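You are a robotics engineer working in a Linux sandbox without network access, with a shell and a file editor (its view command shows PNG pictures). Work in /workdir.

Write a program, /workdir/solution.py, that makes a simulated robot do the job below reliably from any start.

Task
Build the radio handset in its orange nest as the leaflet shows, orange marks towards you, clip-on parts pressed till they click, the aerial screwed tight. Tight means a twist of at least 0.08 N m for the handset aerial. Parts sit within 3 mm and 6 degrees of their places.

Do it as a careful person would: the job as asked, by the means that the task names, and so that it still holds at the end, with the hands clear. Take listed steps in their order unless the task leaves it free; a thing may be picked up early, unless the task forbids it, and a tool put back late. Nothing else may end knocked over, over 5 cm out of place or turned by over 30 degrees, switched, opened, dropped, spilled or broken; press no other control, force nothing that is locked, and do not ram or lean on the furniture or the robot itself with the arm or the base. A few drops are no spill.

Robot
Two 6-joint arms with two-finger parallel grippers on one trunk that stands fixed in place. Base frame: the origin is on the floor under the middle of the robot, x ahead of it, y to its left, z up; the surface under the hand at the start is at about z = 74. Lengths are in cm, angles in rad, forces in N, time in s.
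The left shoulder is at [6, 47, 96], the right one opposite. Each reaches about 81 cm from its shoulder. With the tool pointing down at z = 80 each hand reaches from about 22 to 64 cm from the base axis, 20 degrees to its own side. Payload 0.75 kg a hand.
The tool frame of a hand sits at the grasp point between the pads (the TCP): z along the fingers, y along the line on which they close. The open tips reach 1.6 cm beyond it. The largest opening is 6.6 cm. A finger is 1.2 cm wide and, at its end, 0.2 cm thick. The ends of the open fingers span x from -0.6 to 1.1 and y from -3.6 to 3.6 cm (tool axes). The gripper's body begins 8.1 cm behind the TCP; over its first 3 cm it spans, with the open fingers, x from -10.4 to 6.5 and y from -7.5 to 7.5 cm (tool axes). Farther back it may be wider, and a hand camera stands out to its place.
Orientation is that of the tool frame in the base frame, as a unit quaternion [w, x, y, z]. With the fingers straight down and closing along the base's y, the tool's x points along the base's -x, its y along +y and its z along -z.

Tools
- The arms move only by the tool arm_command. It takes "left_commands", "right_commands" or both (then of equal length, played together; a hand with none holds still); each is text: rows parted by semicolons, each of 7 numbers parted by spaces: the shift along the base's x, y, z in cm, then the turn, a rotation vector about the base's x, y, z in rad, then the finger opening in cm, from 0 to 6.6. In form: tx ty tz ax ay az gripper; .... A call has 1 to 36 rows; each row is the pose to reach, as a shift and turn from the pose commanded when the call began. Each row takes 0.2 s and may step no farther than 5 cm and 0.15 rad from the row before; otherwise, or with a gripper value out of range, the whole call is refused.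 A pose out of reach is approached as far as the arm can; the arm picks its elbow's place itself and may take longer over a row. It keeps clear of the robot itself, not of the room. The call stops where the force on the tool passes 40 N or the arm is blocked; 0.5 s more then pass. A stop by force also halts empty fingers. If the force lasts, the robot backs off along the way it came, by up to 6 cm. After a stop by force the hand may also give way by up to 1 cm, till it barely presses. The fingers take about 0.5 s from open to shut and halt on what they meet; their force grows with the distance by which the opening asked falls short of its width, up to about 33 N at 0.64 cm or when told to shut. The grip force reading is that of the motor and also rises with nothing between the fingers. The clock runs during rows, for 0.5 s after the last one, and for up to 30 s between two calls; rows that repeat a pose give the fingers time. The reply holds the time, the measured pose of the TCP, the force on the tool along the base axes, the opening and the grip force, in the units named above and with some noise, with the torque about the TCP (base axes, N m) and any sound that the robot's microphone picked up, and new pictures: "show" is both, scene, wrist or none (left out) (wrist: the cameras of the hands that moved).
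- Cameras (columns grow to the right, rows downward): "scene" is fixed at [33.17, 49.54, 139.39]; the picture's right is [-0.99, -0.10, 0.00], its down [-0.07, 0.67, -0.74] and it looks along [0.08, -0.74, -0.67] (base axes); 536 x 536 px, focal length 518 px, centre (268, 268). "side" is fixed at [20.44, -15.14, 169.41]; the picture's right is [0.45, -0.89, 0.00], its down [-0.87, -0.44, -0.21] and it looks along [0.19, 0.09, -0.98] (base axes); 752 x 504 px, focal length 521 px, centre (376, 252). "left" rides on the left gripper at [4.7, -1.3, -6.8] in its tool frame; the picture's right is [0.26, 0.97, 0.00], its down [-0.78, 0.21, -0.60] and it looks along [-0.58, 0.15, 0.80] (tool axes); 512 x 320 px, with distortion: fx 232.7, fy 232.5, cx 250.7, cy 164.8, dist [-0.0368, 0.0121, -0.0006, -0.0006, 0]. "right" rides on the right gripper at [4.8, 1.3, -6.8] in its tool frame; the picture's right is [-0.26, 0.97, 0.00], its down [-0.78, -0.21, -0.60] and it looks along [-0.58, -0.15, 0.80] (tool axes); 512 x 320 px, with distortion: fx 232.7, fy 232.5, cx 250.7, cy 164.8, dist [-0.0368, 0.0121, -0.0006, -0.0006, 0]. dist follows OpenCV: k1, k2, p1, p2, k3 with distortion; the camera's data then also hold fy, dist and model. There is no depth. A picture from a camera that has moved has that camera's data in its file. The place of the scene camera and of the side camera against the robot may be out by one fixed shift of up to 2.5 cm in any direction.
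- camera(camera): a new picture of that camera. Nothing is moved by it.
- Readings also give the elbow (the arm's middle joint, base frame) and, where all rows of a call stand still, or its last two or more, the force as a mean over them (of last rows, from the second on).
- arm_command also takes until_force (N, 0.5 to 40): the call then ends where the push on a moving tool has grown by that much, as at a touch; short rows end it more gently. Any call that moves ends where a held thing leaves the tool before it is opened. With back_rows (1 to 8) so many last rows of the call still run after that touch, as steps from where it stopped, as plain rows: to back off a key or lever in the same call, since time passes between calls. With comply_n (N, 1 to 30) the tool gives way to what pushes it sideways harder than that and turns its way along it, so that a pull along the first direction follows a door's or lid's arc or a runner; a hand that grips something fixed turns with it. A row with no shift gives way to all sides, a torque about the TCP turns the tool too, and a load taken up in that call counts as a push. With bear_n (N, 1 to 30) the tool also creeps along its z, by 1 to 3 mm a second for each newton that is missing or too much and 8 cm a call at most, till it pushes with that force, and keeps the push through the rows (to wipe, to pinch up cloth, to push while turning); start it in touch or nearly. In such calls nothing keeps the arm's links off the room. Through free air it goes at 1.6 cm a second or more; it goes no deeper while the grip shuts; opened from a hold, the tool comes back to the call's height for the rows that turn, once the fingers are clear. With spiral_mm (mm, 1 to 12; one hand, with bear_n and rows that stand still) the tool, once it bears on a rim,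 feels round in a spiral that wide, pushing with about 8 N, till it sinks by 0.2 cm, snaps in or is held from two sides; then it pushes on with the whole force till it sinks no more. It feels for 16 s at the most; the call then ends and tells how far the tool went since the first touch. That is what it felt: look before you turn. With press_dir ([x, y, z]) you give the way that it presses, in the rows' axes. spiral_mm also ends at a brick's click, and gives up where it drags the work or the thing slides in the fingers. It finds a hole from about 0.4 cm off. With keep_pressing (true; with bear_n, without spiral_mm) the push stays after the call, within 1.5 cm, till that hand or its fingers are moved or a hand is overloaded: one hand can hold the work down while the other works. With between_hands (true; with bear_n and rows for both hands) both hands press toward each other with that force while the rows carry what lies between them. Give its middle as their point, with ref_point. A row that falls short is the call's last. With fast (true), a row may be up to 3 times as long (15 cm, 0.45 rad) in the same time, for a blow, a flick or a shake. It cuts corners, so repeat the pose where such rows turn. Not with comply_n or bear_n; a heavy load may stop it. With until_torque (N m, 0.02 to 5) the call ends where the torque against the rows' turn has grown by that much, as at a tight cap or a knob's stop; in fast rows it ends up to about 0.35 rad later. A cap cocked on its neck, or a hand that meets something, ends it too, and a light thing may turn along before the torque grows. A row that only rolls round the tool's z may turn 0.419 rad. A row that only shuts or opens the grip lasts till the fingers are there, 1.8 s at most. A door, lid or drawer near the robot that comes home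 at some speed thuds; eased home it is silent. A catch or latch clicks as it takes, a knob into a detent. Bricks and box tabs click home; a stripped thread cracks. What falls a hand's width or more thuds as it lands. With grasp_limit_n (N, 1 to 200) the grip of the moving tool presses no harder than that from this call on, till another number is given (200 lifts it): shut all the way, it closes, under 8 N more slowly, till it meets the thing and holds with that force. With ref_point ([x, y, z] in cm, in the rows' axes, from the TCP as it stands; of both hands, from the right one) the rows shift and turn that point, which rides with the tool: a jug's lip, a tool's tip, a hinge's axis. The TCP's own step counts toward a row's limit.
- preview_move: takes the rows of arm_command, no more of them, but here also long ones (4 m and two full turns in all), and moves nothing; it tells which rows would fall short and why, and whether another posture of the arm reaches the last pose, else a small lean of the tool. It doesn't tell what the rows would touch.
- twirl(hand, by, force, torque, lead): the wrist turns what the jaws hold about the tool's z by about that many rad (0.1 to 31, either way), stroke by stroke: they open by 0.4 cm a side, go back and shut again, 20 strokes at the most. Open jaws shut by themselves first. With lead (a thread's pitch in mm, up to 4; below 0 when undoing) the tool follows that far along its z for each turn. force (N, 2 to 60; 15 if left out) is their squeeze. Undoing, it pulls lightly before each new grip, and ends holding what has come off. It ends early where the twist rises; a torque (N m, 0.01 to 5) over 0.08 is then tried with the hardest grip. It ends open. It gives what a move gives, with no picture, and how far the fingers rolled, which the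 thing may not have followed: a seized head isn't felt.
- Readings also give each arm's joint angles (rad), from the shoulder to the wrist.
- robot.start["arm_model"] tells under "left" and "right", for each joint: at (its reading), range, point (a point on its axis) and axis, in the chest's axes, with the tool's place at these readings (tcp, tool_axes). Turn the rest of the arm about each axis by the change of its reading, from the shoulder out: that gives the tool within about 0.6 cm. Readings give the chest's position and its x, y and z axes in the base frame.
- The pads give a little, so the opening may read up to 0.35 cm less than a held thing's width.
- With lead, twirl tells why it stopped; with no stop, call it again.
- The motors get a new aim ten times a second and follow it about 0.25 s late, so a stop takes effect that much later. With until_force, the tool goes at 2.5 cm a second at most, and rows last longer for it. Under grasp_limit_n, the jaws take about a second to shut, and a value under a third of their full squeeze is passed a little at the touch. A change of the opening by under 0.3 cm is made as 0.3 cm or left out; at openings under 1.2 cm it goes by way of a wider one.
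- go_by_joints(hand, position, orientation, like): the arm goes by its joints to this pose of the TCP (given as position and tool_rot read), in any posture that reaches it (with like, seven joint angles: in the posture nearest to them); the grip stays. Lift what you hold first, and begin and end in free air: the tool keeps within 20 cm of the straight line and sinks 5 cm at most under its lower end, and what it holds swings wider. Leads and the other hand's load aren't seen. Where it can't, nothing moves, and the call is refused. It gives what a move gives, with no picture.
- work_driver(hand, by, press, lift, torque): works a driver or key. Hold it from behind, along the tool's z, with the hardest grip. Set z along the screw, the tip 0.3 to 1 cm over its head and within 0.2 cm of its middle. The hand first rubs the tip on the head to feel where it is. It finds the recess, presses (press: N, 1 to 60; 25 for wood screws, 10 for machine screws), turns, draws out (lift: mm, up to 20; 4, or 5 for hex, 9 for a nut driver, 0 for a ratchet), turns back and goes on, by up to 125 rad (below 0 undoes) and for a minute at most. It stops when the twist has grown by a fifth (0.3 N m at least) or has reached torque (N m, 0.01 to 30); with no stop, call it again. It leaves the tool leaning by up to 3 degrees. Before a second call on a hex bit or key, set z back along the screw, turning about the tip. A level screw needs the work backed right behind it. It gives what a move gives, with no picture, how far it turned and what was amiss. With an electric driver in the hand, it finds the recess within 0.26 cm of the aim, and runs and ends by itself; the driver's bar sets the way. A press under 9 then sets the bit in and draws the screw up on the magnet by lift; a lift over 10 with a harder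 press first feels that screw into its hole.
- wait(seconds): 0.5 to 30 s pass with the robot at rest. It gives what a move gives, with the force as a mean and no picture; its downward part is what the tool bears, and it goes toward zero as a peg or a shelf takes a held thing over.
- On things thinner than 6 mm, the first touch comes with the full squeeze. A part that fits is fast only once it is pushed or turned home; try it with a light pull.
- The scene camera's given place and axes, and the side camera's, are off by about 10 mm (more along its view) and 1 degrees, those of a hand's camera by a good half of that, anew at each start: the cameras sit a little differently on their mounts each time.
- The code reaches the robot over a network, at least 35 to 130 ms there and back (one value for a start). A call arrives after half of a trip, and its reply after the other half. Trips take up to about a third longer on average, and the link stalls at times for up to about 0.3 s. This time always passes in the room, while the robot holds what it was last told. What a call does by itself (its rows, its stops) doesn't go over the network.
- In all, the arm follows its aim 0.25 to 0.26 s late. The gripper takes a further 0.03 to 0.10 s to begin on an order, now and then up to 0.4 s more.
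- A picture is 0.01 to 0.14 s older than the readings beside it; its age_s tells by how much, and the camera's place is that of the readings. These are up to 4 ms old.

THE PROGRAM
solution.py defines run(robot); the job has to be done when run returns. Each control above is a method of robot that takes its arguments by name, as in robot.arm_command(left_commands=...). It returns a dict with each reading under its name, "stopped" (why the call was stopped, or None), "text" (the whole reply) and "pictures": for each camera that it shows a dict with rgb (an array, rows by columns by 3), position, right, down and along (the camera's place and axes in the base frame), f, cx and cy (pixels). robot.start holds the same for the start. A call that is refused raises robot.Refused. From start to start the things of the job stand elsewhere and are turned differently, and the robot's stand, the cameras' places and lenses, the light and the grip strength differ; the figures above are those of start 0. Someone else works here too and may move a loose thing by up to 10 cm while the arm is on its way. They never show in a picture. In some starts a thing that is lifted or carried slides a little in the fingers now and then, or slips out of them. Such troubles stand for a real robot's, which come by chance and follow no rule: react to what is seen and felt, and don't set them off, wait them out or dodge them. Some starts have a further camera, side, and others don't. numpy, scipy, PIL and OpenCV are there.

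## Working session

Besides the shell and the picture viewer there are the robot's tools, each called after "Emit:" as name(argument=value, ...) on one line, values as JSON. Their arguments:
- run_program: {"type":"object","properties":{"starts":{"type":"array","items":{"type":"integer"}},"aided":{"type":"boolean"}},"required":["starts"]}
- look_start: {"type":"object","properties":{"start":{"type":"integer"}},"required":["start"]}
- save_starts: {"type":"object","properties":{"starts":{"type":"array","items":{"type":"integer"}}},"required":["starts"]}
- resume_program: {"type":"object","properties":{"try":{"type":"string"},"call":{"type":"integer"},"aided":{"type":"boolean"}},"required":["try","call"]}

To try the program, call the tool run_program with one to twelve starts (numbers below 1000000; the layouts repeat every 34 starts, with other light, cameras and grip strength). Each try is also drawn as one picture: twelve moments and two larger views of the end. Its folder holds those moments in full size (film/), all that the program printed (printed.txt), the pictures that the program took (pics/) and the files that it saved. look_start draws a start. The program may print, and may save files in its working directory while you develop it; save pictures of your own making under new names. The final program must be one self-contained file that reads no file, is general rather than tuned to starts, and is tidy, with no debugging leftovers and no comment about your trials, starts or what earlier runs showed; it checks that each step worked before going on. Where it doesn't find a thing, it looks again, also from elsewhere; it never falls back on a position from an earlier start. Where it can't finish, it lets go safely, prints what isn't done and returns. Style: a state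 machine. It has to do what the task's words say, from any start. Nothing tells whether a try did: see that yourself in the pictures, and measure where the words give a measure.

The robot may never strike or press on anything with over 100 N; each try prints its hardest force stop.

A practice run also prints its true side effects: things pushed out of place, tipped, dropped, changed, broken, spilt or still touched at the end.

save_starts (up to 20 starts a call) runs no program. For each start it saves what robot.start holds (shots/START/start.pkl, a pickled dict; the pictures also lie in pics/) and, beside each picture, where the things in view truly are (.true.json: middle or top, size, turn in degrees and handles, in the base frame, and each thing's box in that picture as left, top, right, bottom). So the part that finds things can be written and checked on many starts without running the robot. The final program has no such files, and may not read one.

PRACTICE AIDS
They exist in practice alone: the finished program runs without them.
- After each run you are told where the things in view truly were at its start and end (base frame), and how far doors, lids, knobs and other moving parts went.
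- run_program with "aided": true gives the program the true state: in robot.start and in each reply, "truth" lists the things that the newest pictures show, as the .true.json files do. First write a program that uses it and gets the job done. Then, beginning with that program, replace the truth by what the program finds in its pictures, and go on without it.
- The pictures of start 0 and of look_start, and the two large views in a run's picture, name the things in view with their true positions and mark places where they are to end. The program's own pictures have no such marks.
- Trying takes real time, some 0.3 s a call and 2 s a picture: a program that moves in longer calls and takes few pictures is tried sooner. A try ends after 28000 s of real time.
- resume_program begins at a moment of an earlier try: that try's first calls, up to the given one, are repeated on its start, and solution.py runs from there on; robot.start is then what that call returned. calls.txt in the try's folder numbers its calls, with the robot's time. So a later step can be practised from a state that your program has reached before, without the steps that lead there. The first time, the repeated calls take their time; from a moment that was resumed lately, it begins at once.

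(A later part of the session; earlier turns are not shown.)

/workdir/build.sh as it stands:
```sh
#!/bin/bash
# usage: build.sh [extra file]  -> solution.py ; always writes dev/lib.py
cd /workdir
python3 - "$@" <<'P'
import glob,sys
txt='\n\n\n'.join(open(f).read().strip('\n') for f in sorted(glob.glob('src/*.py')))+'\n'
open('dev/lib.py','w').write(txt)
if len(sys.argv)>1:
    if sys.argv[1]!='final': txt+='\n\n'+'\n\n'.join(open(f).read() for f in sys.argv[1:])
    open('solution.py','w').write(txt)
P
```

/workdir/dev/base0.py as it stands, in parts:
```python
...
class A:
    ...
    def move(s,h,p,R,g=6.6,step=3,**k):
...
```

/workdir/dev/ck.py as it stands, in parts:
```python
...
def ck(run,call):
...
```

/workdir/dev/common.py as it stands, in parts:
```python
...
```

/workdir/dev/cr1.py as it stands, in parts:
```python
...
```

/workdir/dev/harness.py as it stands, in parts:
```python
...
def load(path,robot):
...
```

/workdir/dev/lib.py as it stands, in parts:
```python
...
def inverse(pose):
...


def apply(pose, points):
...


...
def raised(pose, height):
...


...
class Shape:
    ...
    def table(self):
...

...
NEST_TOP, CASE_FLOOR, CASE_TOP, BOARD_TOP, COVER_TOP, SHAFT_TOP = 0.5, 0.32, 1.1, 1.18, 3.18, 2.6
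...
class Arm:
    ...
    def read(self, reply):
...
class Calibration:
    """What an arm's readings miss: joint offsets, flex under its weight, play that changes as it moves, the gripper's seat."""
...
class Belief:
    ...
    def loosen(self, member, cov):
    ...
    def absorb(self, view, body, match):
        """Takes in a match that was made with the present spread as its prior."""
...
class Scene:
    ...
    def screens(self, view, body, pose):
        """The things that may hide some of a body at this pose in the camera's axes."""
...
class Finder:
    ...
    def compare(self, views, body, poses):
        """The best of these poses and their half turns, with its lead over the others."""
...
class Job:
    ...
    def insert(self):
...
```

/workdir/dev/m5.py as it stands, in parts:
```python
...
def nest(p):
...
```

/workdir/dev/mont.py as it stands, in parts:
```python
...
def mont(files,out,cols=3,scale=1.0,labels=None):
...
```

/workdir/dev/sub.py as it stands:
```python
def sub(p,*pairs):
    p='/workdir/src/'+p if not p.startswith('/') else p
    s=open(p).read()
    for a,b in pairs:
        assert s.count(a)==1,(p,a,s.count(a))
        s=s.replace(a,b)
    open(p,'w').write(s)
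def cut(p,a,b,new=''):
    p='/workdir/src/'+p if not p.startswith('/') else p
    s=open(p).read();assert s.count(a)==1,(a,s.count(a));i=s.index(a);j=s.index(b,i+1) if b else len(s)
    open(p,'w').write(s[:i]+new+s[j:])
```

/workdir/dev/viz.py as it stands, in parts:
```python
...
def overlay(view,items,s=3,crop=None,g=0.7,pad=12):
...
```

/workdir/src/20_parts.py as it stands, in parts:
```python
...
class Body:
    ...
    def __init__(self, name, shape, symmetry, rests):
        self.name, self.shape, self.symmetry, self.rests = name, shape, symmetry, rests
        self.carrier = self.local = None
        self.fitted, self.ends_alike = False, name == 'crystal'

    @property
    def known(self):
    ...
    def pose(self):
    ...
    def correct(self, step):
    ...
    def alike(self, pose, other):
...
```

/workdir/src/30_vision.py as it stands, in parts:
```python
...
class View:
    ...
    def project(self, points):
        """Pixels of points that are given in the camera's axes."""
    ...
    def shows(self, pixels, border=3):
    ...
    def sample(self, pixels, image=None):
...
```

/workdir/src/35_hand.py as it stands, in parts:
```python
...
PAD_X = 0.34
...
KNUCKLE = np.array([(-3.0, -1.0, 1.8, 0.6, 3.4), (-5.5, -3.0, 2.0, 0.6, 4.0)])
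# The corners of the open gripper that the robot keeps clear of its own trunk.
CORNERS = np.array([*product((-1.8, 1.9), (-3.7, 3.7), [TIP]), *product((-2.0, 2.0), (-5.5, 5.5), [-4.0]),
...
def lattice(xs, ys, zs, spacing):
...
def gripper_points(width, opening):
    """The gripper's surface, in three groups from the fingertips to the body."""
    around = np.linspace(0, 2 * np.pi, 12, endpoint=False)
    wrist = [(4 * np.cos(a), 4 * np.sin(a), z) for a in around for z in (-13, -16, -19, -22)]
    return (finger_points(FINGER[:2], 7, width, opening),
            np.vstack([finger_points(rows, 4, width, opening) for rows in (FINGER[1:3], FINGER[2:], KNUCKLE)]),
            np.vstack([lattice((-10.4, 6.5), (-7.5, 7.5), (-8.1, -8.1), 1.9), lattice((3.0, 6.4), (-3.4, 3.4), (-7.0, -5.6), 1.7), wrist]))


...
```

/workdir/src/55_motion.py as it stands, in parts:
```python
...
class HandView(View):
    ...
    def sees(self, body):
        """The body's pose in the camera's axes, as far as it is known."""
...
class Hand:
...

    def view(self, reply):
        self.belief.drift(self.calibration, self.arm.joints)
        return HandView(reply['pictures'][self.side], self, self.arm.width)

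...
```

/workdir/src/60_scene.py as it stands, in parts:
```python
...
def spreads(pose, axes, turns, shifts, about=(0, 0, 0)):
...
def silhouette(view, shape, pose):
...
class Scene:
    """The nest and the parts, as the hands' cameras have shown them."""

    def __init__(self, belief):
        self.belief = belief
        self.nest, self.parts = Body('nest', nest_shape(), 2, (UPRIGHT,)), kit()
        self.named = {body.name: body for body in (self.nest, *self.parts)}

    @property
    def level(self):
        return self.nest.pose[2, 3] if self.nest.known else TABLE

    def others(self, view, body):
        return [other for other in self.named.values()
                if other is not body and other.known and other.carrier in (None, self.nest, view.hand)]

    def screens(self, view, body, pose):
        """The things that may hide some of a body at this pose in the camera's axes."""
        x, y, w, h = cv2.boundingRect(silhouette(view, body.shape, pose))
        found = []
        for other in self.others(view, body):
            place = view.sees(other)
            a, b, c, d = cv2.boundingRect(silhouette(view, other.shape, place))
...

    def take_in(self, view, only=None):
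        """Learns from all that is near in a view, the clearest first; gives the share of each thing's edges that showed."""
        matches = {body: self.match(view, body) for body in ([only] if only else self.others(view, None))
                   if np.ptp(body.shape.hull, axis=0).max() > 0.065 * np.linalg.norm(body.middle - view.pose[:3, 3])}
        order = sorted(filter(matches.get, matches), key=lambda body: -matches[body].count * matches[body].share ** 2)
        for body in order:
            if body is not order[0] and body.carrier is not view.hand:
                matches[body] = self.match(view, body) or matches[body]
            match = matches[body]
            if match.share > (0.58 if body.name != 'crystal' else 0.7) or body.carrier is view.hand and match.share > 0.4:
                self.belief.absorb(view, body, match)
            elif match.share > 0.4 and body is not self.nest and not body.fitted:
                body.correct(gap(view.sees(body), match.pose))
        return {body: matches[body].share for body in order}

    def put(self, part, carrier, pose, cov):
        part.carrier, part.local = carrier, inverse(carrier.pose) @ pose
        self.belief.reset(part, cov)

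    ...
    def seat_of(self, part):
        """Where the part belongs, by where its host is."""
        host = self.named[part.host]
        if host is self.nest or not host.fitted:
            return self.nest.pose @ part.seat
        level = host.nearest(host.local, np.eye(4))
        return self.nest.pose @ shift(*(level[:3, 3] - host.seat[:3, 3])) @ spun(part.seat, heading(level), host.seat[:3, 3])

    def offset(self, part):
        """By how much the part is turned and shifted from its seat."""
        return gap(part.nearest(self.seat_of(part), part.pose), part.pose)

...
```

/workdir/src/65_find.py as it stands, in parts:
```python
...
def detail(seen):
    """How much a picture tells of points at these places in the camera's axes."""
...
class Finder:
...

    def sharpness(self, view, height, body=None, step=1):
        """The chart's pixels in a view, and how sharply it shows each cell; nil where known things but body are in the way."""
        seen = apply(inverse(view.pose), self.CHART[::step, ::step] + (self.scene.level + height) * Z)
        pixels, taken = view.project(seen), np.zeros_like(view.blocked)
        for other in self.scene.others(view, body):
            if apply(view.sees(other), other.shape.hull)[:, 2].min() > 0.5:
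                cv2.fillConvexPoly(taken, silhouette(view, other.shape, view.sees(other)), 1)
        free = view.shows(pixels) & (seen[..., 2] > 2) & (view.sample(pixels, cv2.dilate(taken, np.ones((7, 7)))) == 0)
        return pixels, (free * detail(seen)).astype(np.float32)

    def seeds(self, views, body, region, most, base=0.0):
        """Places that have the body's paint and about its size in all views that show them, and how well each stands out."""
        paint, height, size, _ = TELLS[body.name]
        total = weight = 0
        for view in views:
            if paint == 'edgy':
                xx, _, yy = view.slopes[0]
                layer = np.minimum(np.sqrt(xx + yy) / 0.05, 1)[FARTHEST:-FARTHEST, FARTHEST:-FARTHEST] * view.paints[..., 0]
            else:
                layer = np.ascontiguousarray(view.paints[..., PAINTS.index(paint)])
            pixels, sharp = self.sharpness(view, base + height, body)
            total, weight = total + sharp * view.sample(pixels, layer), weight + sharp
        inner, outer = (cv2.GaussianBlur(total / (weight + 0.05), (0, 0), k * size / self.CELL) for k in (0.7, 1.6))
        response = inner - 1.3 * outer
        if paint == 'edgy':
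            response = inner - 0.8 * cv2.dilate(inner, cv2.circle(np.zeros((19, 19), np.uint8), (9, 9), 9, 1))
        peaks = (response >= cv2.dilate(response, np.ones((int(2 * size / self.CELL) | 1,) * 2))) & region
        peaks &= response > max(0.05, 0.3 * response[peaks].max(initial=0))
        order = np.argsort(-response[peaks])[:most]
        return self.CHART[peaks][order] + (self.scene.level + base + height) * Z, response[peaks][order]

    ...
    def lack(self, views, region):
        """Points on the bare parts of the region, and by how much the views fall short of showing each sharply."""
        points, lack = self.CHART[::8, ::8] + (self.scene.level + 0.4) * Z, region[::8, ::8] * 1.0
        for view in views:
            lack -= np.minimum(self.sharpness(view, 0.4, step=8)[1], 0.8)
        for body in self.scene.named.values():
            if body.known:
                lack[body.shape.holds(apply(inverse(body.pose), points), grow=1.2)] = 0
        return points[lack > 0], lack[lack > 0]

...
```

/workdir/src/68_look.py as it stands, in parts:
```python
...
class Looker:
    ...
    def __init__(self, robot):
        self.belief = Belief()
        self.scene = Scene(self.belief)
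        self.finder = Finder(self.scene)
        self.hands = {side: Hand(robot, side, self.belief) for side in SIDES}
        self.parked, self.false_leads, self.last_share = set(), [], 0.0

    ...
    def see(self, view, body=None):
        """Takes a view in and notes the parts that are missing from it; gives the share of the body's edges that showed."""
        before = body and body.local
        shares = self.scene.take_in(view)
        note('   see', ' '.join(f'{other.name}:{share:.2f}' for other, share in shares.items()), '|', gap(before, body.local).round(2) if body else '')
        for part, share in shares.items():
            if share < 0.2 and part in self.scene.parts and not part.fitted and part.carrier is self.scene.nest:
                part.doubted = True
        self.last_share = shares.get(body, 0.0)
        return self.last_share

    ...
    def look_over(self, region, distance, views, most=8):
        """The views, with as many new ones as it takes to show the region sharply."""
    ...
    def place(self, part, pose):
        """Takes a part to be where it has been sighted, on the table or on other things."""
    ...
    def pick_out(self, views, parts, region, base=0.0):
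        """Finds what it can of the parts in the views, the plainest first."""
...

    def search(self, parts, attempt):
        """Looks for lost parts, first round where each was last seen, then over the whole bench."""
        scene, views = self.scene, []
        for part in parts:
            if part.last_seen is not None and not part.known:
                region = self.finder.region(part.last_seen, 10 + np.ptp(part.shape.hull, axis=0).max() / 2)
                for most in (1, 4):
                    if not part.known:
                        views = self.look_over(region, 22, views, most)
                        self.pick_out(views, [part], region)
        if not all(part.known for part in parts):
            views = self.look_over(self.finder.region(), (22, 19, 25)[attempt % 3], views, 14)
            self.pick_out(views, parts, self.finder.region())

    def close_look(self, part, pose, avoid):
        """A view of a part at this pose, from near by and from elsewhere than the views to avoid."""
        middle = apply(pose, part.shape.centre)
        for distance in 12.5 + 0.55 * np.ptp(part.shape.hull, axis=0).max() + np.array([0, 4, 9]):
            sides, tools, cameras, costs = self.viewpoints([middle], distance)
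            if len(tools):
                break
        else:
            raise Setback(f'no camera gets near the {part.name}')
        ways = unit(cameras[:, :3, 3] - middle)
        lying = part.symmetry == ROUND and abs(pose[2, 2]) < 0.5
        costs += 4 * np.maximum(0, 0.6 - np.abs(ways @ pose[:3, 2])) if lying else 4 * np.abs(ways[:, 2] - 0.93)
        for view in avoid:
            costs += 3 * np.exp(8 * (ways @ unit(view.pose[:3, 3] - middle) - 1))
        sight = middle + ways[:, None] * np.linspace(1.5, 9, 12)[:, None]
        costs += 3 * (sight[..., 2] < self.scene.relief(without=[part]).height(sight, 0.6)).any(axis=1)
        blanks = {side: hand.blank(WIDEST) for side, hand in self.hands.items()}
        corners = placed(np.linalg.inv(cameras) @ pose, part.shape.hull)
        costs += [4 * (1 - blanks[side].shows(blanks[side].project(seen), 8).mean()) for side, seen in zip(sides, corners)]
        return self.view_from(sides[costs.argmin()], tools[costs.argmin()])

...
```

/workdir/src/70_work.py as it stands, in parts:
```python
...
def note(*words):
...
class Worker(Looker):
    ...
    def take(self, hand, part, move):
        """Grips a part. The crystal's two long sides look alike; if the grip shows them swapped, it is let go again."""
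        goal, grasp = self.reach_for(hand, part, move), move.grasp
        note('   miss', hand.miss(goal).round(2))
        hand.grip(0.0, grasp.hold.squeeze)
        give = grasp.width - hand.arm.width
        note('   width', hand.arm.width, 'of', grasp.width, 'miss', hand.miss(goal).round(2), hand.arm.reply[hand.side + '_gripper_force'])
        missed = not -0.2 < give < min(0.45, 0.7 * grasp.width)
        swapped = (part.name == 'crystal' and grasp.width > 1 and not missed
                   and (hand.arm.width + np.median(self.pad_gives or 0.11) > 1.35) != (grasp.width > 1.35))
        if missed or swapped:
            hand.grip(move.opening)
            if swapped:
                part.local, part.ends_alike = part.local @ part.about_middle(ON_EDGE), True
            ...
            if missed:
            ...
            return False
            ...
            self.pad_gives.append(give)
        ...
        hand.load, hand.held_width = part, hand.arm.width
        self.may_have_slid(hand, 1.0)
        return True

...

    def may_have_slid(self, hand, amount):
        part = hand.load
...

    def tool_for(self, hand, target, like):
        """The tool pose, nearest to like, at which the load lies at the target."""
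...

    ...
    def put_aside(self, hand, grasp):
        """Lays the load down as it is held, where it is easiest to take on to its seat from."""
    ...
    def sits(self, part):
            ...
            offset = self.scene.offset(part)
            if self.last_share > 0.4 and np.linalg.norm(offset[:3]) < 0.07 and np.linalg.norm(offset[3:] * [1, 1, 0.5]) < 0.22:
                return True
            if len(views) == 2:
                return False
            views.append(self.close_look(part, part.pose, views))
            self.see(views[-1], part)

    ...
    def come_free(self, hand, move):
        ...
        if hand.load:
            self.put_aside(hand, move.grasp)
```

View /workdir/tmp/a.png

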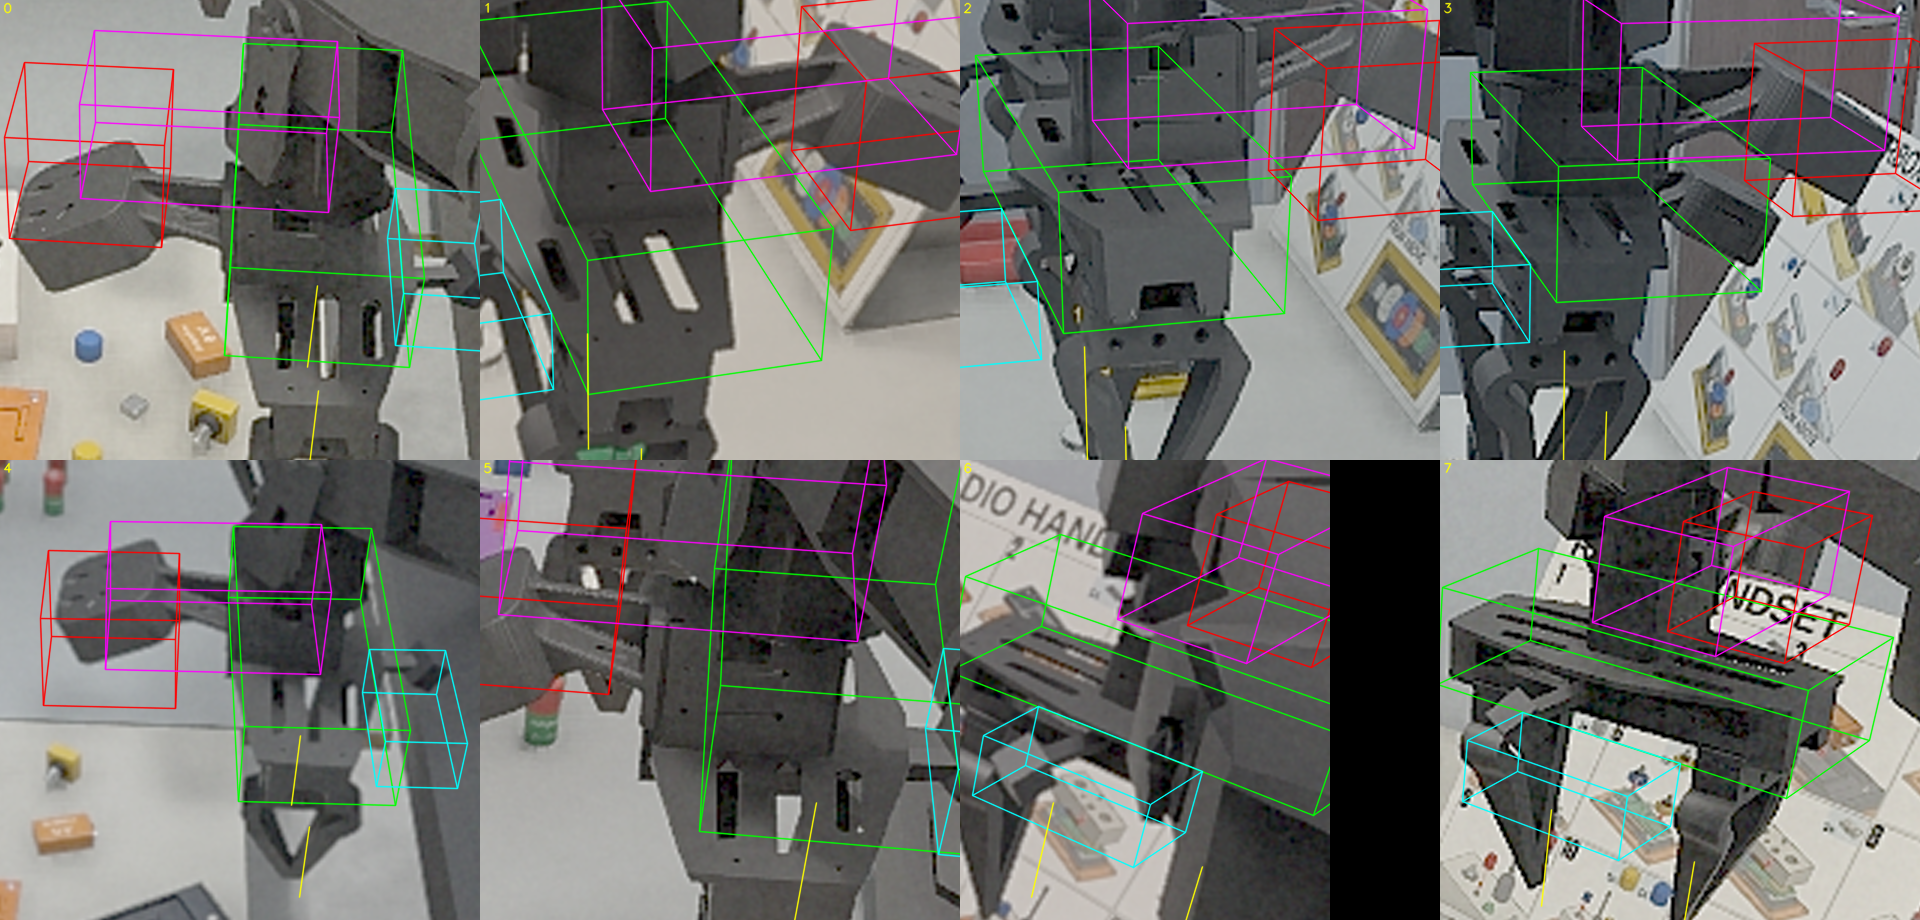

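```bash
cd /workdir/dev; cat > /tmp/e1.py <<'P'
from sub import *
sub('35_hand.py',
("# The corners of the open gripper","""# The faces of the gripper's body: the rail, the hand camera, the block that stands out opposite, and the wrist.
BODY = (((-3.4, 3.0), (-7.5, 7.5), (-8.1, -8.1)), ((3.0, 6.4), (-3.4, 3.4), (-5.6, -5.6)), ((6.5, 6.5), (-3.4, 3.4), (-8.1, -6.8)),
        ((-10.4, -4.8), (-2.8, 2.8), (-8.1, -8.1)), ((-11.8, -11.8), (-2.8, 2.8), (-14, -10)),
        ((4, 4), (-3.5, 3.5), (-18, -9.7)), ((-4, -4), (-3.5, 3.5), (-18, -15.5)))
# The corners of the open gripper"""),
("""    around = np.linspace(0, 2 * np.pi, 12, endpoint=False)
    wrist = [(4 * np.cos(a), 4 * np.sin(a), z) for a in around for z in (-13, -16, -19, -22)]
""",""),
("np.vstack([lattice((-10.4, 6.5), (-7.5, 7.5), (-8.1, -8.1), 1.9), lattice((3.0, 6.4), (-3.4, 3.4), (-7.0, -5.6), 1.7), wrist]))",
 "np.vstack([lattice(*face, 1.4) for face in BODY]))"))
cut('60_scene.py','    def take_in(','    def put(','''    def loosen(self, view, body, amount):
        """Allows for the body to have moved: in the fingers, on the table or, if it is fixed, as the arm's play makes it seem."""
        if body.carrier is view.hand:
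            view.hand.may_have_slid(amount)
        elif body.fitted:
            self.belief.loosen(view.hand.calibration, np.diag(np.r_[[0] * 12, amount * Calibration.PLAY, [0] * 6] ** 2))
        else:
            self.belief.loosen(body, amount ** 2 * spreads(body.pose, np.eye(3), (0.002, 0.002, 0.04), (0.13, 0.13, 0.02), body.shape.centre))

    def match_freely(self, view, body, match):
        """A clearly better match that is found by doubting what is known, or else this one."""
        known = self.belief.cov.copy()
        self.loosen(view, body, 3.0)
        freer = self.match(view, body)
        if freer.share > max(body.clear_share + 0.04, match.share + 0.15) and freer.count > 18:
            return freer
        self.belief.cov = known
        return match

    def take_in(self, view, only=None):
        """Learns from all that is near in a view, the fixed and the clearest first; gives the share of each thing's edges that showed."""
        near = [body for body in ([only] if only else self.others(view, None))
                if np.ptp(body.shape.hull, axis=0).max() > 0.065 * np.linalg.norm(body.middle - view.pose[:3, 3])]
        for body in near:
            if body.carrier is self.nest and not body.fitted:
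                self.loosen(view, body, 0.2)
        matches = {body: match for body in near if (match := self.match(view, body))}
        order = sorted(matches, key=lambda body: -(1 + 2 * body.fitted) * matches[body].count * matches[body].share ** 2)
        anchored = False
        for body in order:
            match = matches[body] if body is order[0] or body.carrier is view.hand else self.match(view, body)
            if match and match.share < body.clear_share and not (body.fitted and anchored):
                match = self.match_freely(view, body, match)
            if not match:
                continue
            matches[body] = match
            if match.share > (0.4 if body.carrier is view.hand else body.clear_share):
                self.belief.absorb(view, body, match)
                anchored |= body.fitted
            elif match.share > 0.4 and not body.fitted:
                body.correct(gap(view.sees(body), match.pose))
        return {body: matches[body].share for body in order}

''')
sub('60_scene.py',("        self.named = {body.name","        self.nest.fitted = True\n        self.named = {body.name"),
("        if host is self.nest or not host.fitted:","        if host is self.nest or not host.fitted:"))
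sub('20_parts.py',("        self.fitted, self.ends_alike = False, name == 'crystal'\n","        self.fitted, self.ends_alike = False, name == 'crystal'\n        self.clear_share = 0.7 if name == 'crystal' else 0.58\n"))
cut('70_work.py','    def may_have_slid(','    def tool_for(')
s=open('/workdir/src/70_work.py').read().replace('self.may_have_slid(hand, ','hand.may_have_slid(');open('/workdir/src/70_work.py','w').write(s)
sub('55_motion.py',("    def view(self, reply):","""    def may_have_slid(self, amount):
        pads = apply(inverse(self.load.local), [PAD_X, 0, 1])
        self.belief.loosen(self.load, amount ** 2 * spreads(self.load.local, np.eye(3), (0.015, 0.035, 0.015), (0.15, 0.03, 0.12), pads))

    def view(self, reply):"""))
sub('70_work.py',("            self.put_aside(hand, move.grasp)","            self.put_aside(hand, move.grasp)\n            part.sure = False"),
("""            if self.last_share > 0.4 and np.linalg.norm(offset[:3]) < 0.07 and np.linalg.norm(offset[3:] * [1, 1, 0.5]) < 0.22:
                return True
""","""            if self.last_share > 0.4 and np.linalg.norm(offset[:3]) < 0.07 and np.linalg.norm(offset[3:] * [1, 1, 0.5]) < 0.22:
                sighting = self.finder.compare([self.last_view, *views[:-1]], part, [part.pose])
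                note('   sits', round(sighting.merit, 2), round(sighting.lead, 2), part.alike(sighting.pose, part.pose))
                if part.joint == 'thread' or sighting.lead > 0.08 or len(views) == 2:
                    return part.joint == 'thread' or sighting.lead < 0.08 or part.alike(sighting.pose, part.pose)
"""))
sub('68_look.py',("self.parked, self.false_leads, self.last_share = set(), [], 0.0","self.parked, self.false_leads = set(), []\n        self.last_view, self.last_share = None, 0.0"),
("        self.last_share = shares.get(body, 0.0)\n","        self.last_view, self.last_share = view, shares.get(body, 0.0)\n"),
("share < 0.2 and part in self.scene.parts and not part.fitted and","share < 0.2 and not part.fitted and"))
P
python3 /tmp/e1.py; cd ..; grep -n "\.fitted" src/*.py | cut -c1-170
```

```text
src/20_parts.py:125:        self.fitted, self.ends_alike = False, name == 'crystal'
src/60_scene.py:84:            elif match.share > 0.4 and body is not self.nest and not body.fitted:
src/60_scene.py:103:        part.fitted = part.sure = part.doubted = part.caught = False
src/60_scene.py:109:        if host is self.nest or not host.fitted:
src/68_look.py:38:            if share < 0.2 and part in self.scene.parts and not part.fitted and part.carrier is self.scene.nest:
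src/70_work.py:149:                       for body in self.scene.others(view, host) if body is part or body.fitted]
src/75_order.py:12:        return [part for part in self.scene.parts if not part.fitted]
src/80_build.py:143:        part.fitted = self.home and (part.joint == 'clip' or self.worker.sits(part))
src/80_build.py:144:        if not part.fitted:Traceback (most recent call last):
  File "/tmp/e1.py", line 1, in <module>
    from sub import *
ModuleNotFoundError: No module named 'sub'
```

```bash
cd /workdir/dev; cp /tmp/e1.py ./_e.py; python3 _e.py; rm _e.py; cd ..; ./build.sh; grep -n "\.fitted" src/*.py | cut -c1-170; cat dev/insp.py dev/replay.py dev/ck.py | head -90
```

```text
src/20_parts.py:125:        self.fitted, self.ends_alike = False, name == 'crystal'
src/60_scene.py:28:        self.nest.fitted = True
src/60_scene.py:78:        elif body.fitted:
src/60_scene.py:98:            if body.carrier is self.nest and not body.fitted:
src/60_scene.py:101:        order = sorted(matches, key=lambda body: -(1 + 2 * body.fitted) * matches[body].count * matches[body].share ** 2)
src/60_scene.py:105:            if match and match.share < body.clear_share and not (body.fitted and anchored):
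src/60_scene.py:112:                anchored |= body.fitted
src/60_scene.py:113:            elif match.share > 0.4 and not body.fitted:
src/60_scene.py:132:        part.fitted = part.sure = part.doubted = part.caught = False
src/60_scene.py:138:        if host is self.nest or not host.fitted:
src/68_look.py:39:            if share < 0.2 and not part.fitted and part.carrier is self.scene.nest:
src/70_work.py:144:                       for body in self.scene.others(view, host) if body is part or body.fitted]
src/75_order.py:12:        return [part for part in self.scene.parts if not part.fitted]
src/80_build.py:143:        part.fitted = self.home and (part.joint == 'clip' or self.worker.sits(part))
src/80_build.py:144:        if not part.fitted:
# replays the inspect views of a run for a part: merits of believed pose and flipped
from cr1 import *
import re
for run in sys.argv[2:]:
    t=open(f'/workdir/runs/{run}/notes.txt').read()
    out=[]
    for m in re.finditer(r'\[v(\d+)\]\n   see[^\n]*\n   inspect ([a-z ]+?) ([\d.]+) ([\d.]+) ([\d.]+)',t):
        if m[2] not in sys.argv[1].split(','): continue
        k=int(m[1]);v,=fviews(run,{k});w=Worker(FR(run));sc=w.scene
        for n,P in v.d['post'].items():
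            b=sc.named[n];b.local=v.pose@P
        p=sc.named[m[2]];s=w.finder.compare([v],p,[p.pose])
        out.append('%s v%d %s/%s->%.2f/%.2f%s'%(m[2][:6],k,m[4],m[5],s.merit,s.lead,'' if p.alike(s.pose,p.pose) else ' FLIP'))
    print(run[-7:],'; '.join(out))
from show import *
import copy
class FakeRobot:
    def __init__(s,start): s.start=pickle.load(open(f'/workdir/shots/{start}/start.pkl','rb'))
def ck(run,tag):
    w,n,tr=pickle.load(open(f'/workdir/runs/{run}/ck_{tag}.pkl','rb'));r=FakeRobot(int(run.split('start')[1]))
    for h in w.hands.values(): h.robot=h.arm.robot=r
    return w
def view_of(w,run,k):
    d=pickle.load(open(f'/workdir/runs/{run}/v{k:03d}.pkl','rb'));h=w.hands[d['side']];st=h.robot.start
    if 'joints' in d: q=d['joints']
    else:
        q0=np.delete(st[h.side+'_joint angles'],2);M=inverse(h.arm.linkage.tool(q0))@View(st['pictures'][h.side]).told
        q=h.arm.linkage.solve(View(d['pic']).told@inverse(M))
    h.arm.joints=q;h.arm.width=d['width'];return h.view({'pictures':{h.side:d['pic']}})
if __name__=='__main__':
  for run,tag,k in (('025_start13','cover',4),('023_start13','board',15)):
    w=ck(run,tag);sc=w.scene;v=view_of(w,run,k)
    if tag=='cover': c=sc.named['cover'];c.local=c.seat.copy()
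    print(v.joints,v.hand.calibration.values.reshape(4,6))
    for b in sc.others(v,None):
        P=v.sees(b);scr=sc.screens(v,b,P);n=len(visible_edges(v,b.shape,P,scr).index)
        if n<16 or apply(P,b.shape.centre)[2]<3: continue
        C=w.belief.spread(v,b);out=[]
        for f in (1,3):
            m,me=sc.judge(v,b,P,C*f*f,scr);g=gap(P,m.pose);out+=[round(float(me),2),round(float(m.share),2),g.round(2),round(float(np.sqrt(g@np.linalg.solve(C,g))),1)]
        print(b.name,n,'doubt %.1f'%pixel_doubt(v,b.shape,P,C),*out)
from harness import *
class FR:
    Refused=ValueError
    def __init__(s,run): s.start=pickle.load(open(f'/workdir/runs/{run}/start.pkl','rb'))
def ck(run,call):
    r=Tap(FR(run));return load(f'/workdir/runs/{run}/ck_{call}.pkl',r)[0]
lib.note=print
```

```bash
cd /workdir; for r in 13 37 44 57; do grep -n -B4 "is not where it was" runs/038_start$r/notes.txt | cut -c1-190; done; sed -n 1,14p dev/cr1.py
```

```text
256-   plan blue stick [('right', 1.4, 7), ('right', 4.7, 45)]
257-== PICK blue stick call 148 t 555 cpu 262
258-   [v149]
259-   see nest:0.88 cover:0.91 board:0.74 blue stick:0.32 yellow stick:0.79 case:0.54 | [-0. -0. -0.  0.  0. -0.]
260:>> Setback in PICK: the blue stick is not where it was
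196-   plan crystal [('left', 9.4, -60)]
197-== PICK crystal call 113 t 412 cpu 203
198-   [v114]
199-   see cover:0.93 lens:0.12 crystal:0.32 nest:0.41 | [-0.    0.   -0.    0.01 -0.   -0.01]
200:>> Setback in PICK: the crystal is not where it was
--
214-   plan crystal [('left', 9.3, -60)]
215-== PICK crystal call 117 t 437 cpu 216
216-   [v118]
217-   see cover:0.92 lens:0.68 nest:0.41 crystal:0.32 | [-0.    0.   -0.    0.01 -0.   -0.01]
218:>> Setback in PICK: the crystal is not where it was
--
228-   plan crystal [('left', 9.2, -60)]
229-== PICK crystal call 120 t 453 cpu 227
230-   [v121]
231-   see cover:0.92 lens:0.96 nest:0.46 crystal:0.32 | [ 0.  0.  0.  0.  0. -0.]
232:>> Setback in PICK: the crystal is not where it was
--
242-   plan crystal [('left', 9.2, -60)]
243-== PICK crystal call 123 t 471 cpu 237
244-   [v124]
245-   see cover:0.92 lens:0.97 nest:0.52 crystal:0.31 | [ 0.  0.  0.  0.  0. -0.]
246:>> Setback in PICK: the crystal is not where it was
from ck import *
import glob,json
from PIL import Image
class FV(View):
    def sees(s,b): return inverse(s.pose)@b.pose
def fviews(run,ks=None):
    J=[(f,json.load(open(f))['position']) for f in glob.glob(f'/workdir/runs/{run}/pics/*t.json')];out=[]
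    for f in sorted(glob.glob(f'/workdir/runs/{run}/v*.pkl')):
        k=int(f[-7:-4])
        if ks is not None and k not in ks: continue
        d=pickle.load(open(f,'rb'));g=min(J,key=lambda j:np.abs(np.subtract(j[1],d['meta']['position'])).sum())[0][:-4]+'png'
        v=FV({**d['meta'],'rgb':np.array(Image.open(g).convert('RGB'))});block_fingers(v,d['mount'],d['width']);v.pose=d['cam'];v.hand=object();v.k=k;v.d=d;out.append(v)
    return out
```

```bash
cd /workdir/dev; cat > rv.py <<'P'
# rv.py RUN ck view... : replays views from a checkpoint
from ck import *
import glob,json
from PIL import Image
def hv(job,run,k):
    d=pickle.load(open(f'/workdir/runs/{run}/v{k:03d}.pkl','rb'));h=job.worker.hands[d['side']]
    J=[(f,json.load(open(f))['position']) for f in glob.glob(f'/workdir/runs/{run}/pics/*{d["side"]}.json')]
    g=min(J,key=lambda j:np.abs(np.subtract(j[1],d['meta']['position'])).sum())[0][:-4]+'png'
    h.arm.joints=d['joints'];h.arm.width=d['width']
    return h.view({'pictures':{h.side:{**d['meta'],'rgb':np.array(Image.open(g).convert('RGB'))}}})
def fix(job):
    job.scene.nest.fitted=True
    for b in job.scene.named.values(): b.clear_share=0.7 if b.name=='crystal' else .58
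    return job
if __name__=='__main__':
    run=sys.argv[1];job=fix(ck(run,int(sys.argv[2])))
    for k in sys.argv[3:]:
        t=time.process_time();job.worker.see(hv(job,run,int(k)),job.part);print('cpu %.1f'%(time.process_time()-t))
P
export OPENBLAS_NUM_THREADS=1; python3 rv.py 038_start13 148 149;python3 rv.py 038_start37 113 114; python3 rv.py 038_start37 123 124
```

```text
   see nest:0.88 board:0.75 cover:0.91 case:0.59 blue stick:0.75 yellow stick:0.84 | [ 0.    0.    0.    0.02 -0.04 -0.15]
cpu 1.9
   see cover:0.93 nest:0.55 lens:0.95 crystal:0.54 | [ 0.    0.    0.   -0.09 -0.01  0.02]
cpu 1.6
   see cover:0.91 nest:0.68 lens:0.97 crystal:0.52 | [-0.    0.    0.   -0.05 -0.02  0.05]
cpu 1.2
```

```bash
cd /workdir/dev; cat > /tmp/t.py <<'P'
import sys; sys.path.insert(0,'/workdir/dev')
from rv import *
import viz
from mont import mont
ims=[]
for run,c,k in(('038_start37',113,114),('038_start37',123,124)):
    job=fix(ck(run,c));v=hv(job,run,k);sc=job.scene
    sc.take_in(v)
    it=[(b.shape,v.sees(b),sc.screens(v,b,v.sees(b))) for b in sc.others(v,None)]
    ims.append(viz.overlay(v,it,2))
mont(ims,'/workdir/tmp/a.png',2)
P
OPENBLAS_NUM_THREADS=1 python3 /tmp/t.py
```

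```text
(no output)
```

View /workdir/tmp/a.png

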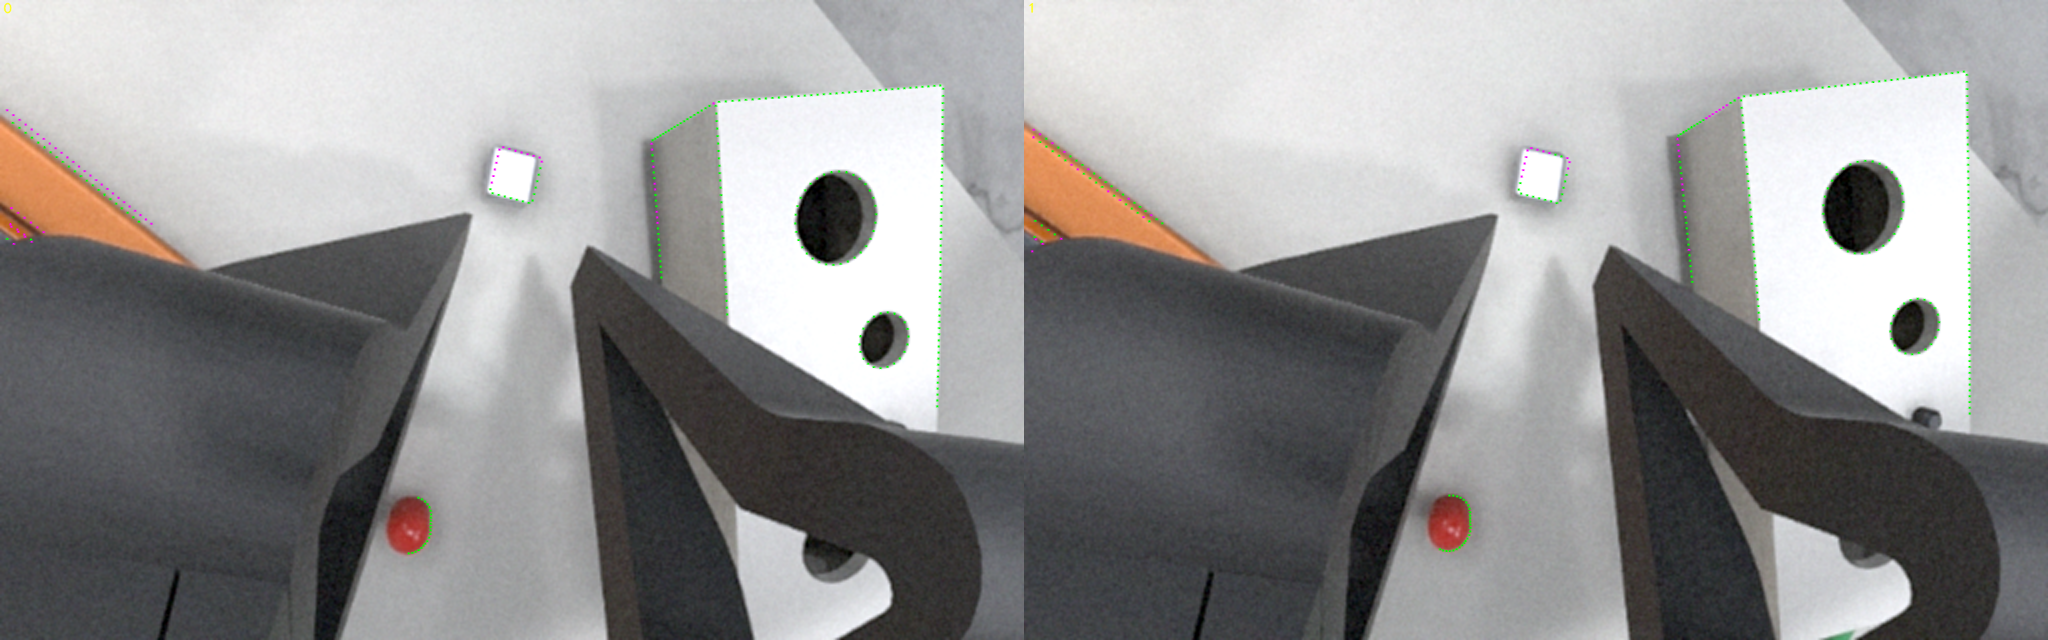

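```bash
cd /workdir/dev; cat > _e.py <<'P'
from sub import *
cut('65_find.py','    def sharpness(','    def seeds(','''    def sharpness(self, view, height, obstacles, step=1):
        """The chart's pixels in a view, and how sharply it shows each cell; nil where one of the obstacles is in the way."""
        seen = apply(inverse(view.pose), self.CHART[::step, ::step] + (self.scene.level + height) * Z)
        pixels, taken = view.project(seen), np.zeros_like(view.blocked)
        for other in obstacles:
            if apply(view.sees(other), other.shape.hull)[:, 2].min() > 0.5:
                cv2.fillConvexPoly(taken, silhouette(view, other.shape, view.sees(other)), 1)
        free = view.shows(pixels) & (seen[..., 2] > 2) & (view.sample(pixels, cv2.dilate(taken, np.ones((7, 7)))) == 0)
        return pixels, (free * detail(seen)).astype(np.float32)

''')
sub('65_find.py',("            pixels, sharp = self.sharpness(view, base + height, body)\n",
"            obstacles = [other for other in self.scene.others(view, body) if not (other.fitted and base > 0.4)]\n            pixels, sharp = self.sharpness(view, base + height, obstacles)\n"),
("self.sharpness(view, 0.4, step=8)","self.sharpness(view, 0.4, self.scene.others(view, None), 8)"))
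sub('60_scene.py',("    def offset(self, part):",'''    @property
    def deck(self):
        """The height of the handset's top face over the table."""
        tops = (('cover', COVER_TOP), ('board', BOARD_TOP), ('case', CASE_FLOOR))
        return next((self.named[name].seat[2, 3] + top for name, top in tops if self.named[name].fitted), NEST_TOP)

    def offset(self, part):'''))
cut('68_look.py','    def search(','    def close_look(','''    def search_handset(self, part):
        """Looks for a part that may have been left at its seat, or have fallen on to the handset."""
        seat, views = self.scene.seat_of(part), []
        for _ in range(2):
            views.append(self.close_look(self.scene.nest, raised(self.scene.nest.pose, self.scene.deck), views))
            self.see(views[-1])
        sighting = self.finder.compare(views, part, [raised(seat, height) for height in (0, part.entry)])
        note('   at seat', round(sighting.merit, 2))
        if sighting.merit > 0.55:
            self.place(part, sighting.pose)
        self.pick_out(views, [part], self.finder.region(self.scene.nest.middle, 8), self.scene.deck)

    def search(self, parts, attempt):
        """Looks for lost parts, first round where each was last seen, then over the whole bench."""
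        views = []
        for part in parts:
            if part.last_seen is not None and not part.known:
                region = self.finder.region(part.last_seen, 10 + np.ptp(part.shape.hull, axis=0).max() / 2)
                for most in (1, 4):
                    if not part.known:
                        views = self.look_over(region, 22, views, most)
                        self.pick_out(views, [part], region)
                if not part.known and (attempt > 1 or np.linalg.norm((part.last_seen - self.scene.nest.middle)[:2]) < 12):
                    self.search_handset(part)
        if not all(part.known for part in parts):
            views = self.look_over(self.finder.region(), (22, 19, 25)[attempt % 3], views, 14)
            self.pick_out(views, parts, self.finder.region())

''')
P
python3 _e.py; rm _e.py; cd ..; ./build.sh; cat dev/plansim.py
```

```text
from common import *
import lib
class FR:
    def __init__(s,k): s.start=pickle.load(open(f'/workdir/shots/{k}/start.pkl','rb'))
def setup(s,seed=0):
    w=Worker(FR(s));sc=w.scene;rng=np.random.default_rng(s+100*seed)
    sc.nest.local=frame(turn(-np.pi/2*Z),(*NESTS[s][:2],74));T={NAMES[n]:t for n,t in truth(s).items() if n in NAMES}
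    for p in sc.parts:
        P=tpose(T[p.name])
        if p.name=='button' or 'stick' in p.name: P=spun(P,rng.uniform(0,6.28),np.array(T[p.name]['centre'])) if seed else P
        sc.lay(p,P);p.last_seen=p.middle
    for h in w.hands.values(): h.arm.joints=h.joints_for(frame(DOWN,(40,15*SIDES[h.side],85)))
    return w
def sim(s,seed=0):
    w=setup(s,seed);sc=w.scene;F=Foreman(sc,w.hands);out=[];t=time.time()
    for k in range(45):
        if not F.loose(): break
        try: p,ch=F.next_moves()
        except Setback as e: out.append('FAIL:'+F.loose()[0].name);break
        m=ch[0];ab=''.join(x[:3] for x in p.name.split())[:6]
        if len(ch)==1: p.local=p.seat.copy();p.fitted=True
        else: sc.lay(p,m.target)
        if m.cost>6 or len(ch)>1 and p is not F.loose()[0] or len(ch)>2 or not m.grasp.hold.firm: out.append('%s%s%s%d'%(ab,'' if len(ch)==1 else '>' if p is F.loose()[0] else '*','' if m.grasp.hold.firm else '!',m.cost))
    print(s,'n=%d %ds'%(k,time.time()-t),' '.join(out),flush=True)
if __name__=='__main__':
    for s in sys.argv[2:]: sim(int(s),int(sys.argv[1]))
```

```bash
cd /workdir/dev; export OPENBLAS_NUM_THREADS=1; (timeout 560 python3 plansim.py 0 2 3 5 10 20 > /tmp/p1.txt 2>&1 &); timeout 560 python3 plansim.py 0 22 23 27 28 19 > /tmp/p2.txt 2>&1; sleep 5; cat /tmp/p1.txt /tmp/p2.txt
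```

```text
2 n=15 61s cry7 cov6 aer14
3 n=16 66s cry7 but6 yelsti9 cov>!19
5 n=15 62s cry13 cov>!9 aer6 blucap6
10 n=19 94s aer*2 bat*14 blucap*5 cry7 but>6 cov6
22 n=18 91s cry7 blusti>!6 cov>!11
23 n=15 59s cry9 cov>!14
27 n=15 48s cry9 cov>!13 aer6 blucap6
28 n=15 42s yelcap*8 cry8 blusti9 cov8
19 n=16 54s cry7 yelsti>6 aer6 blucap8
```

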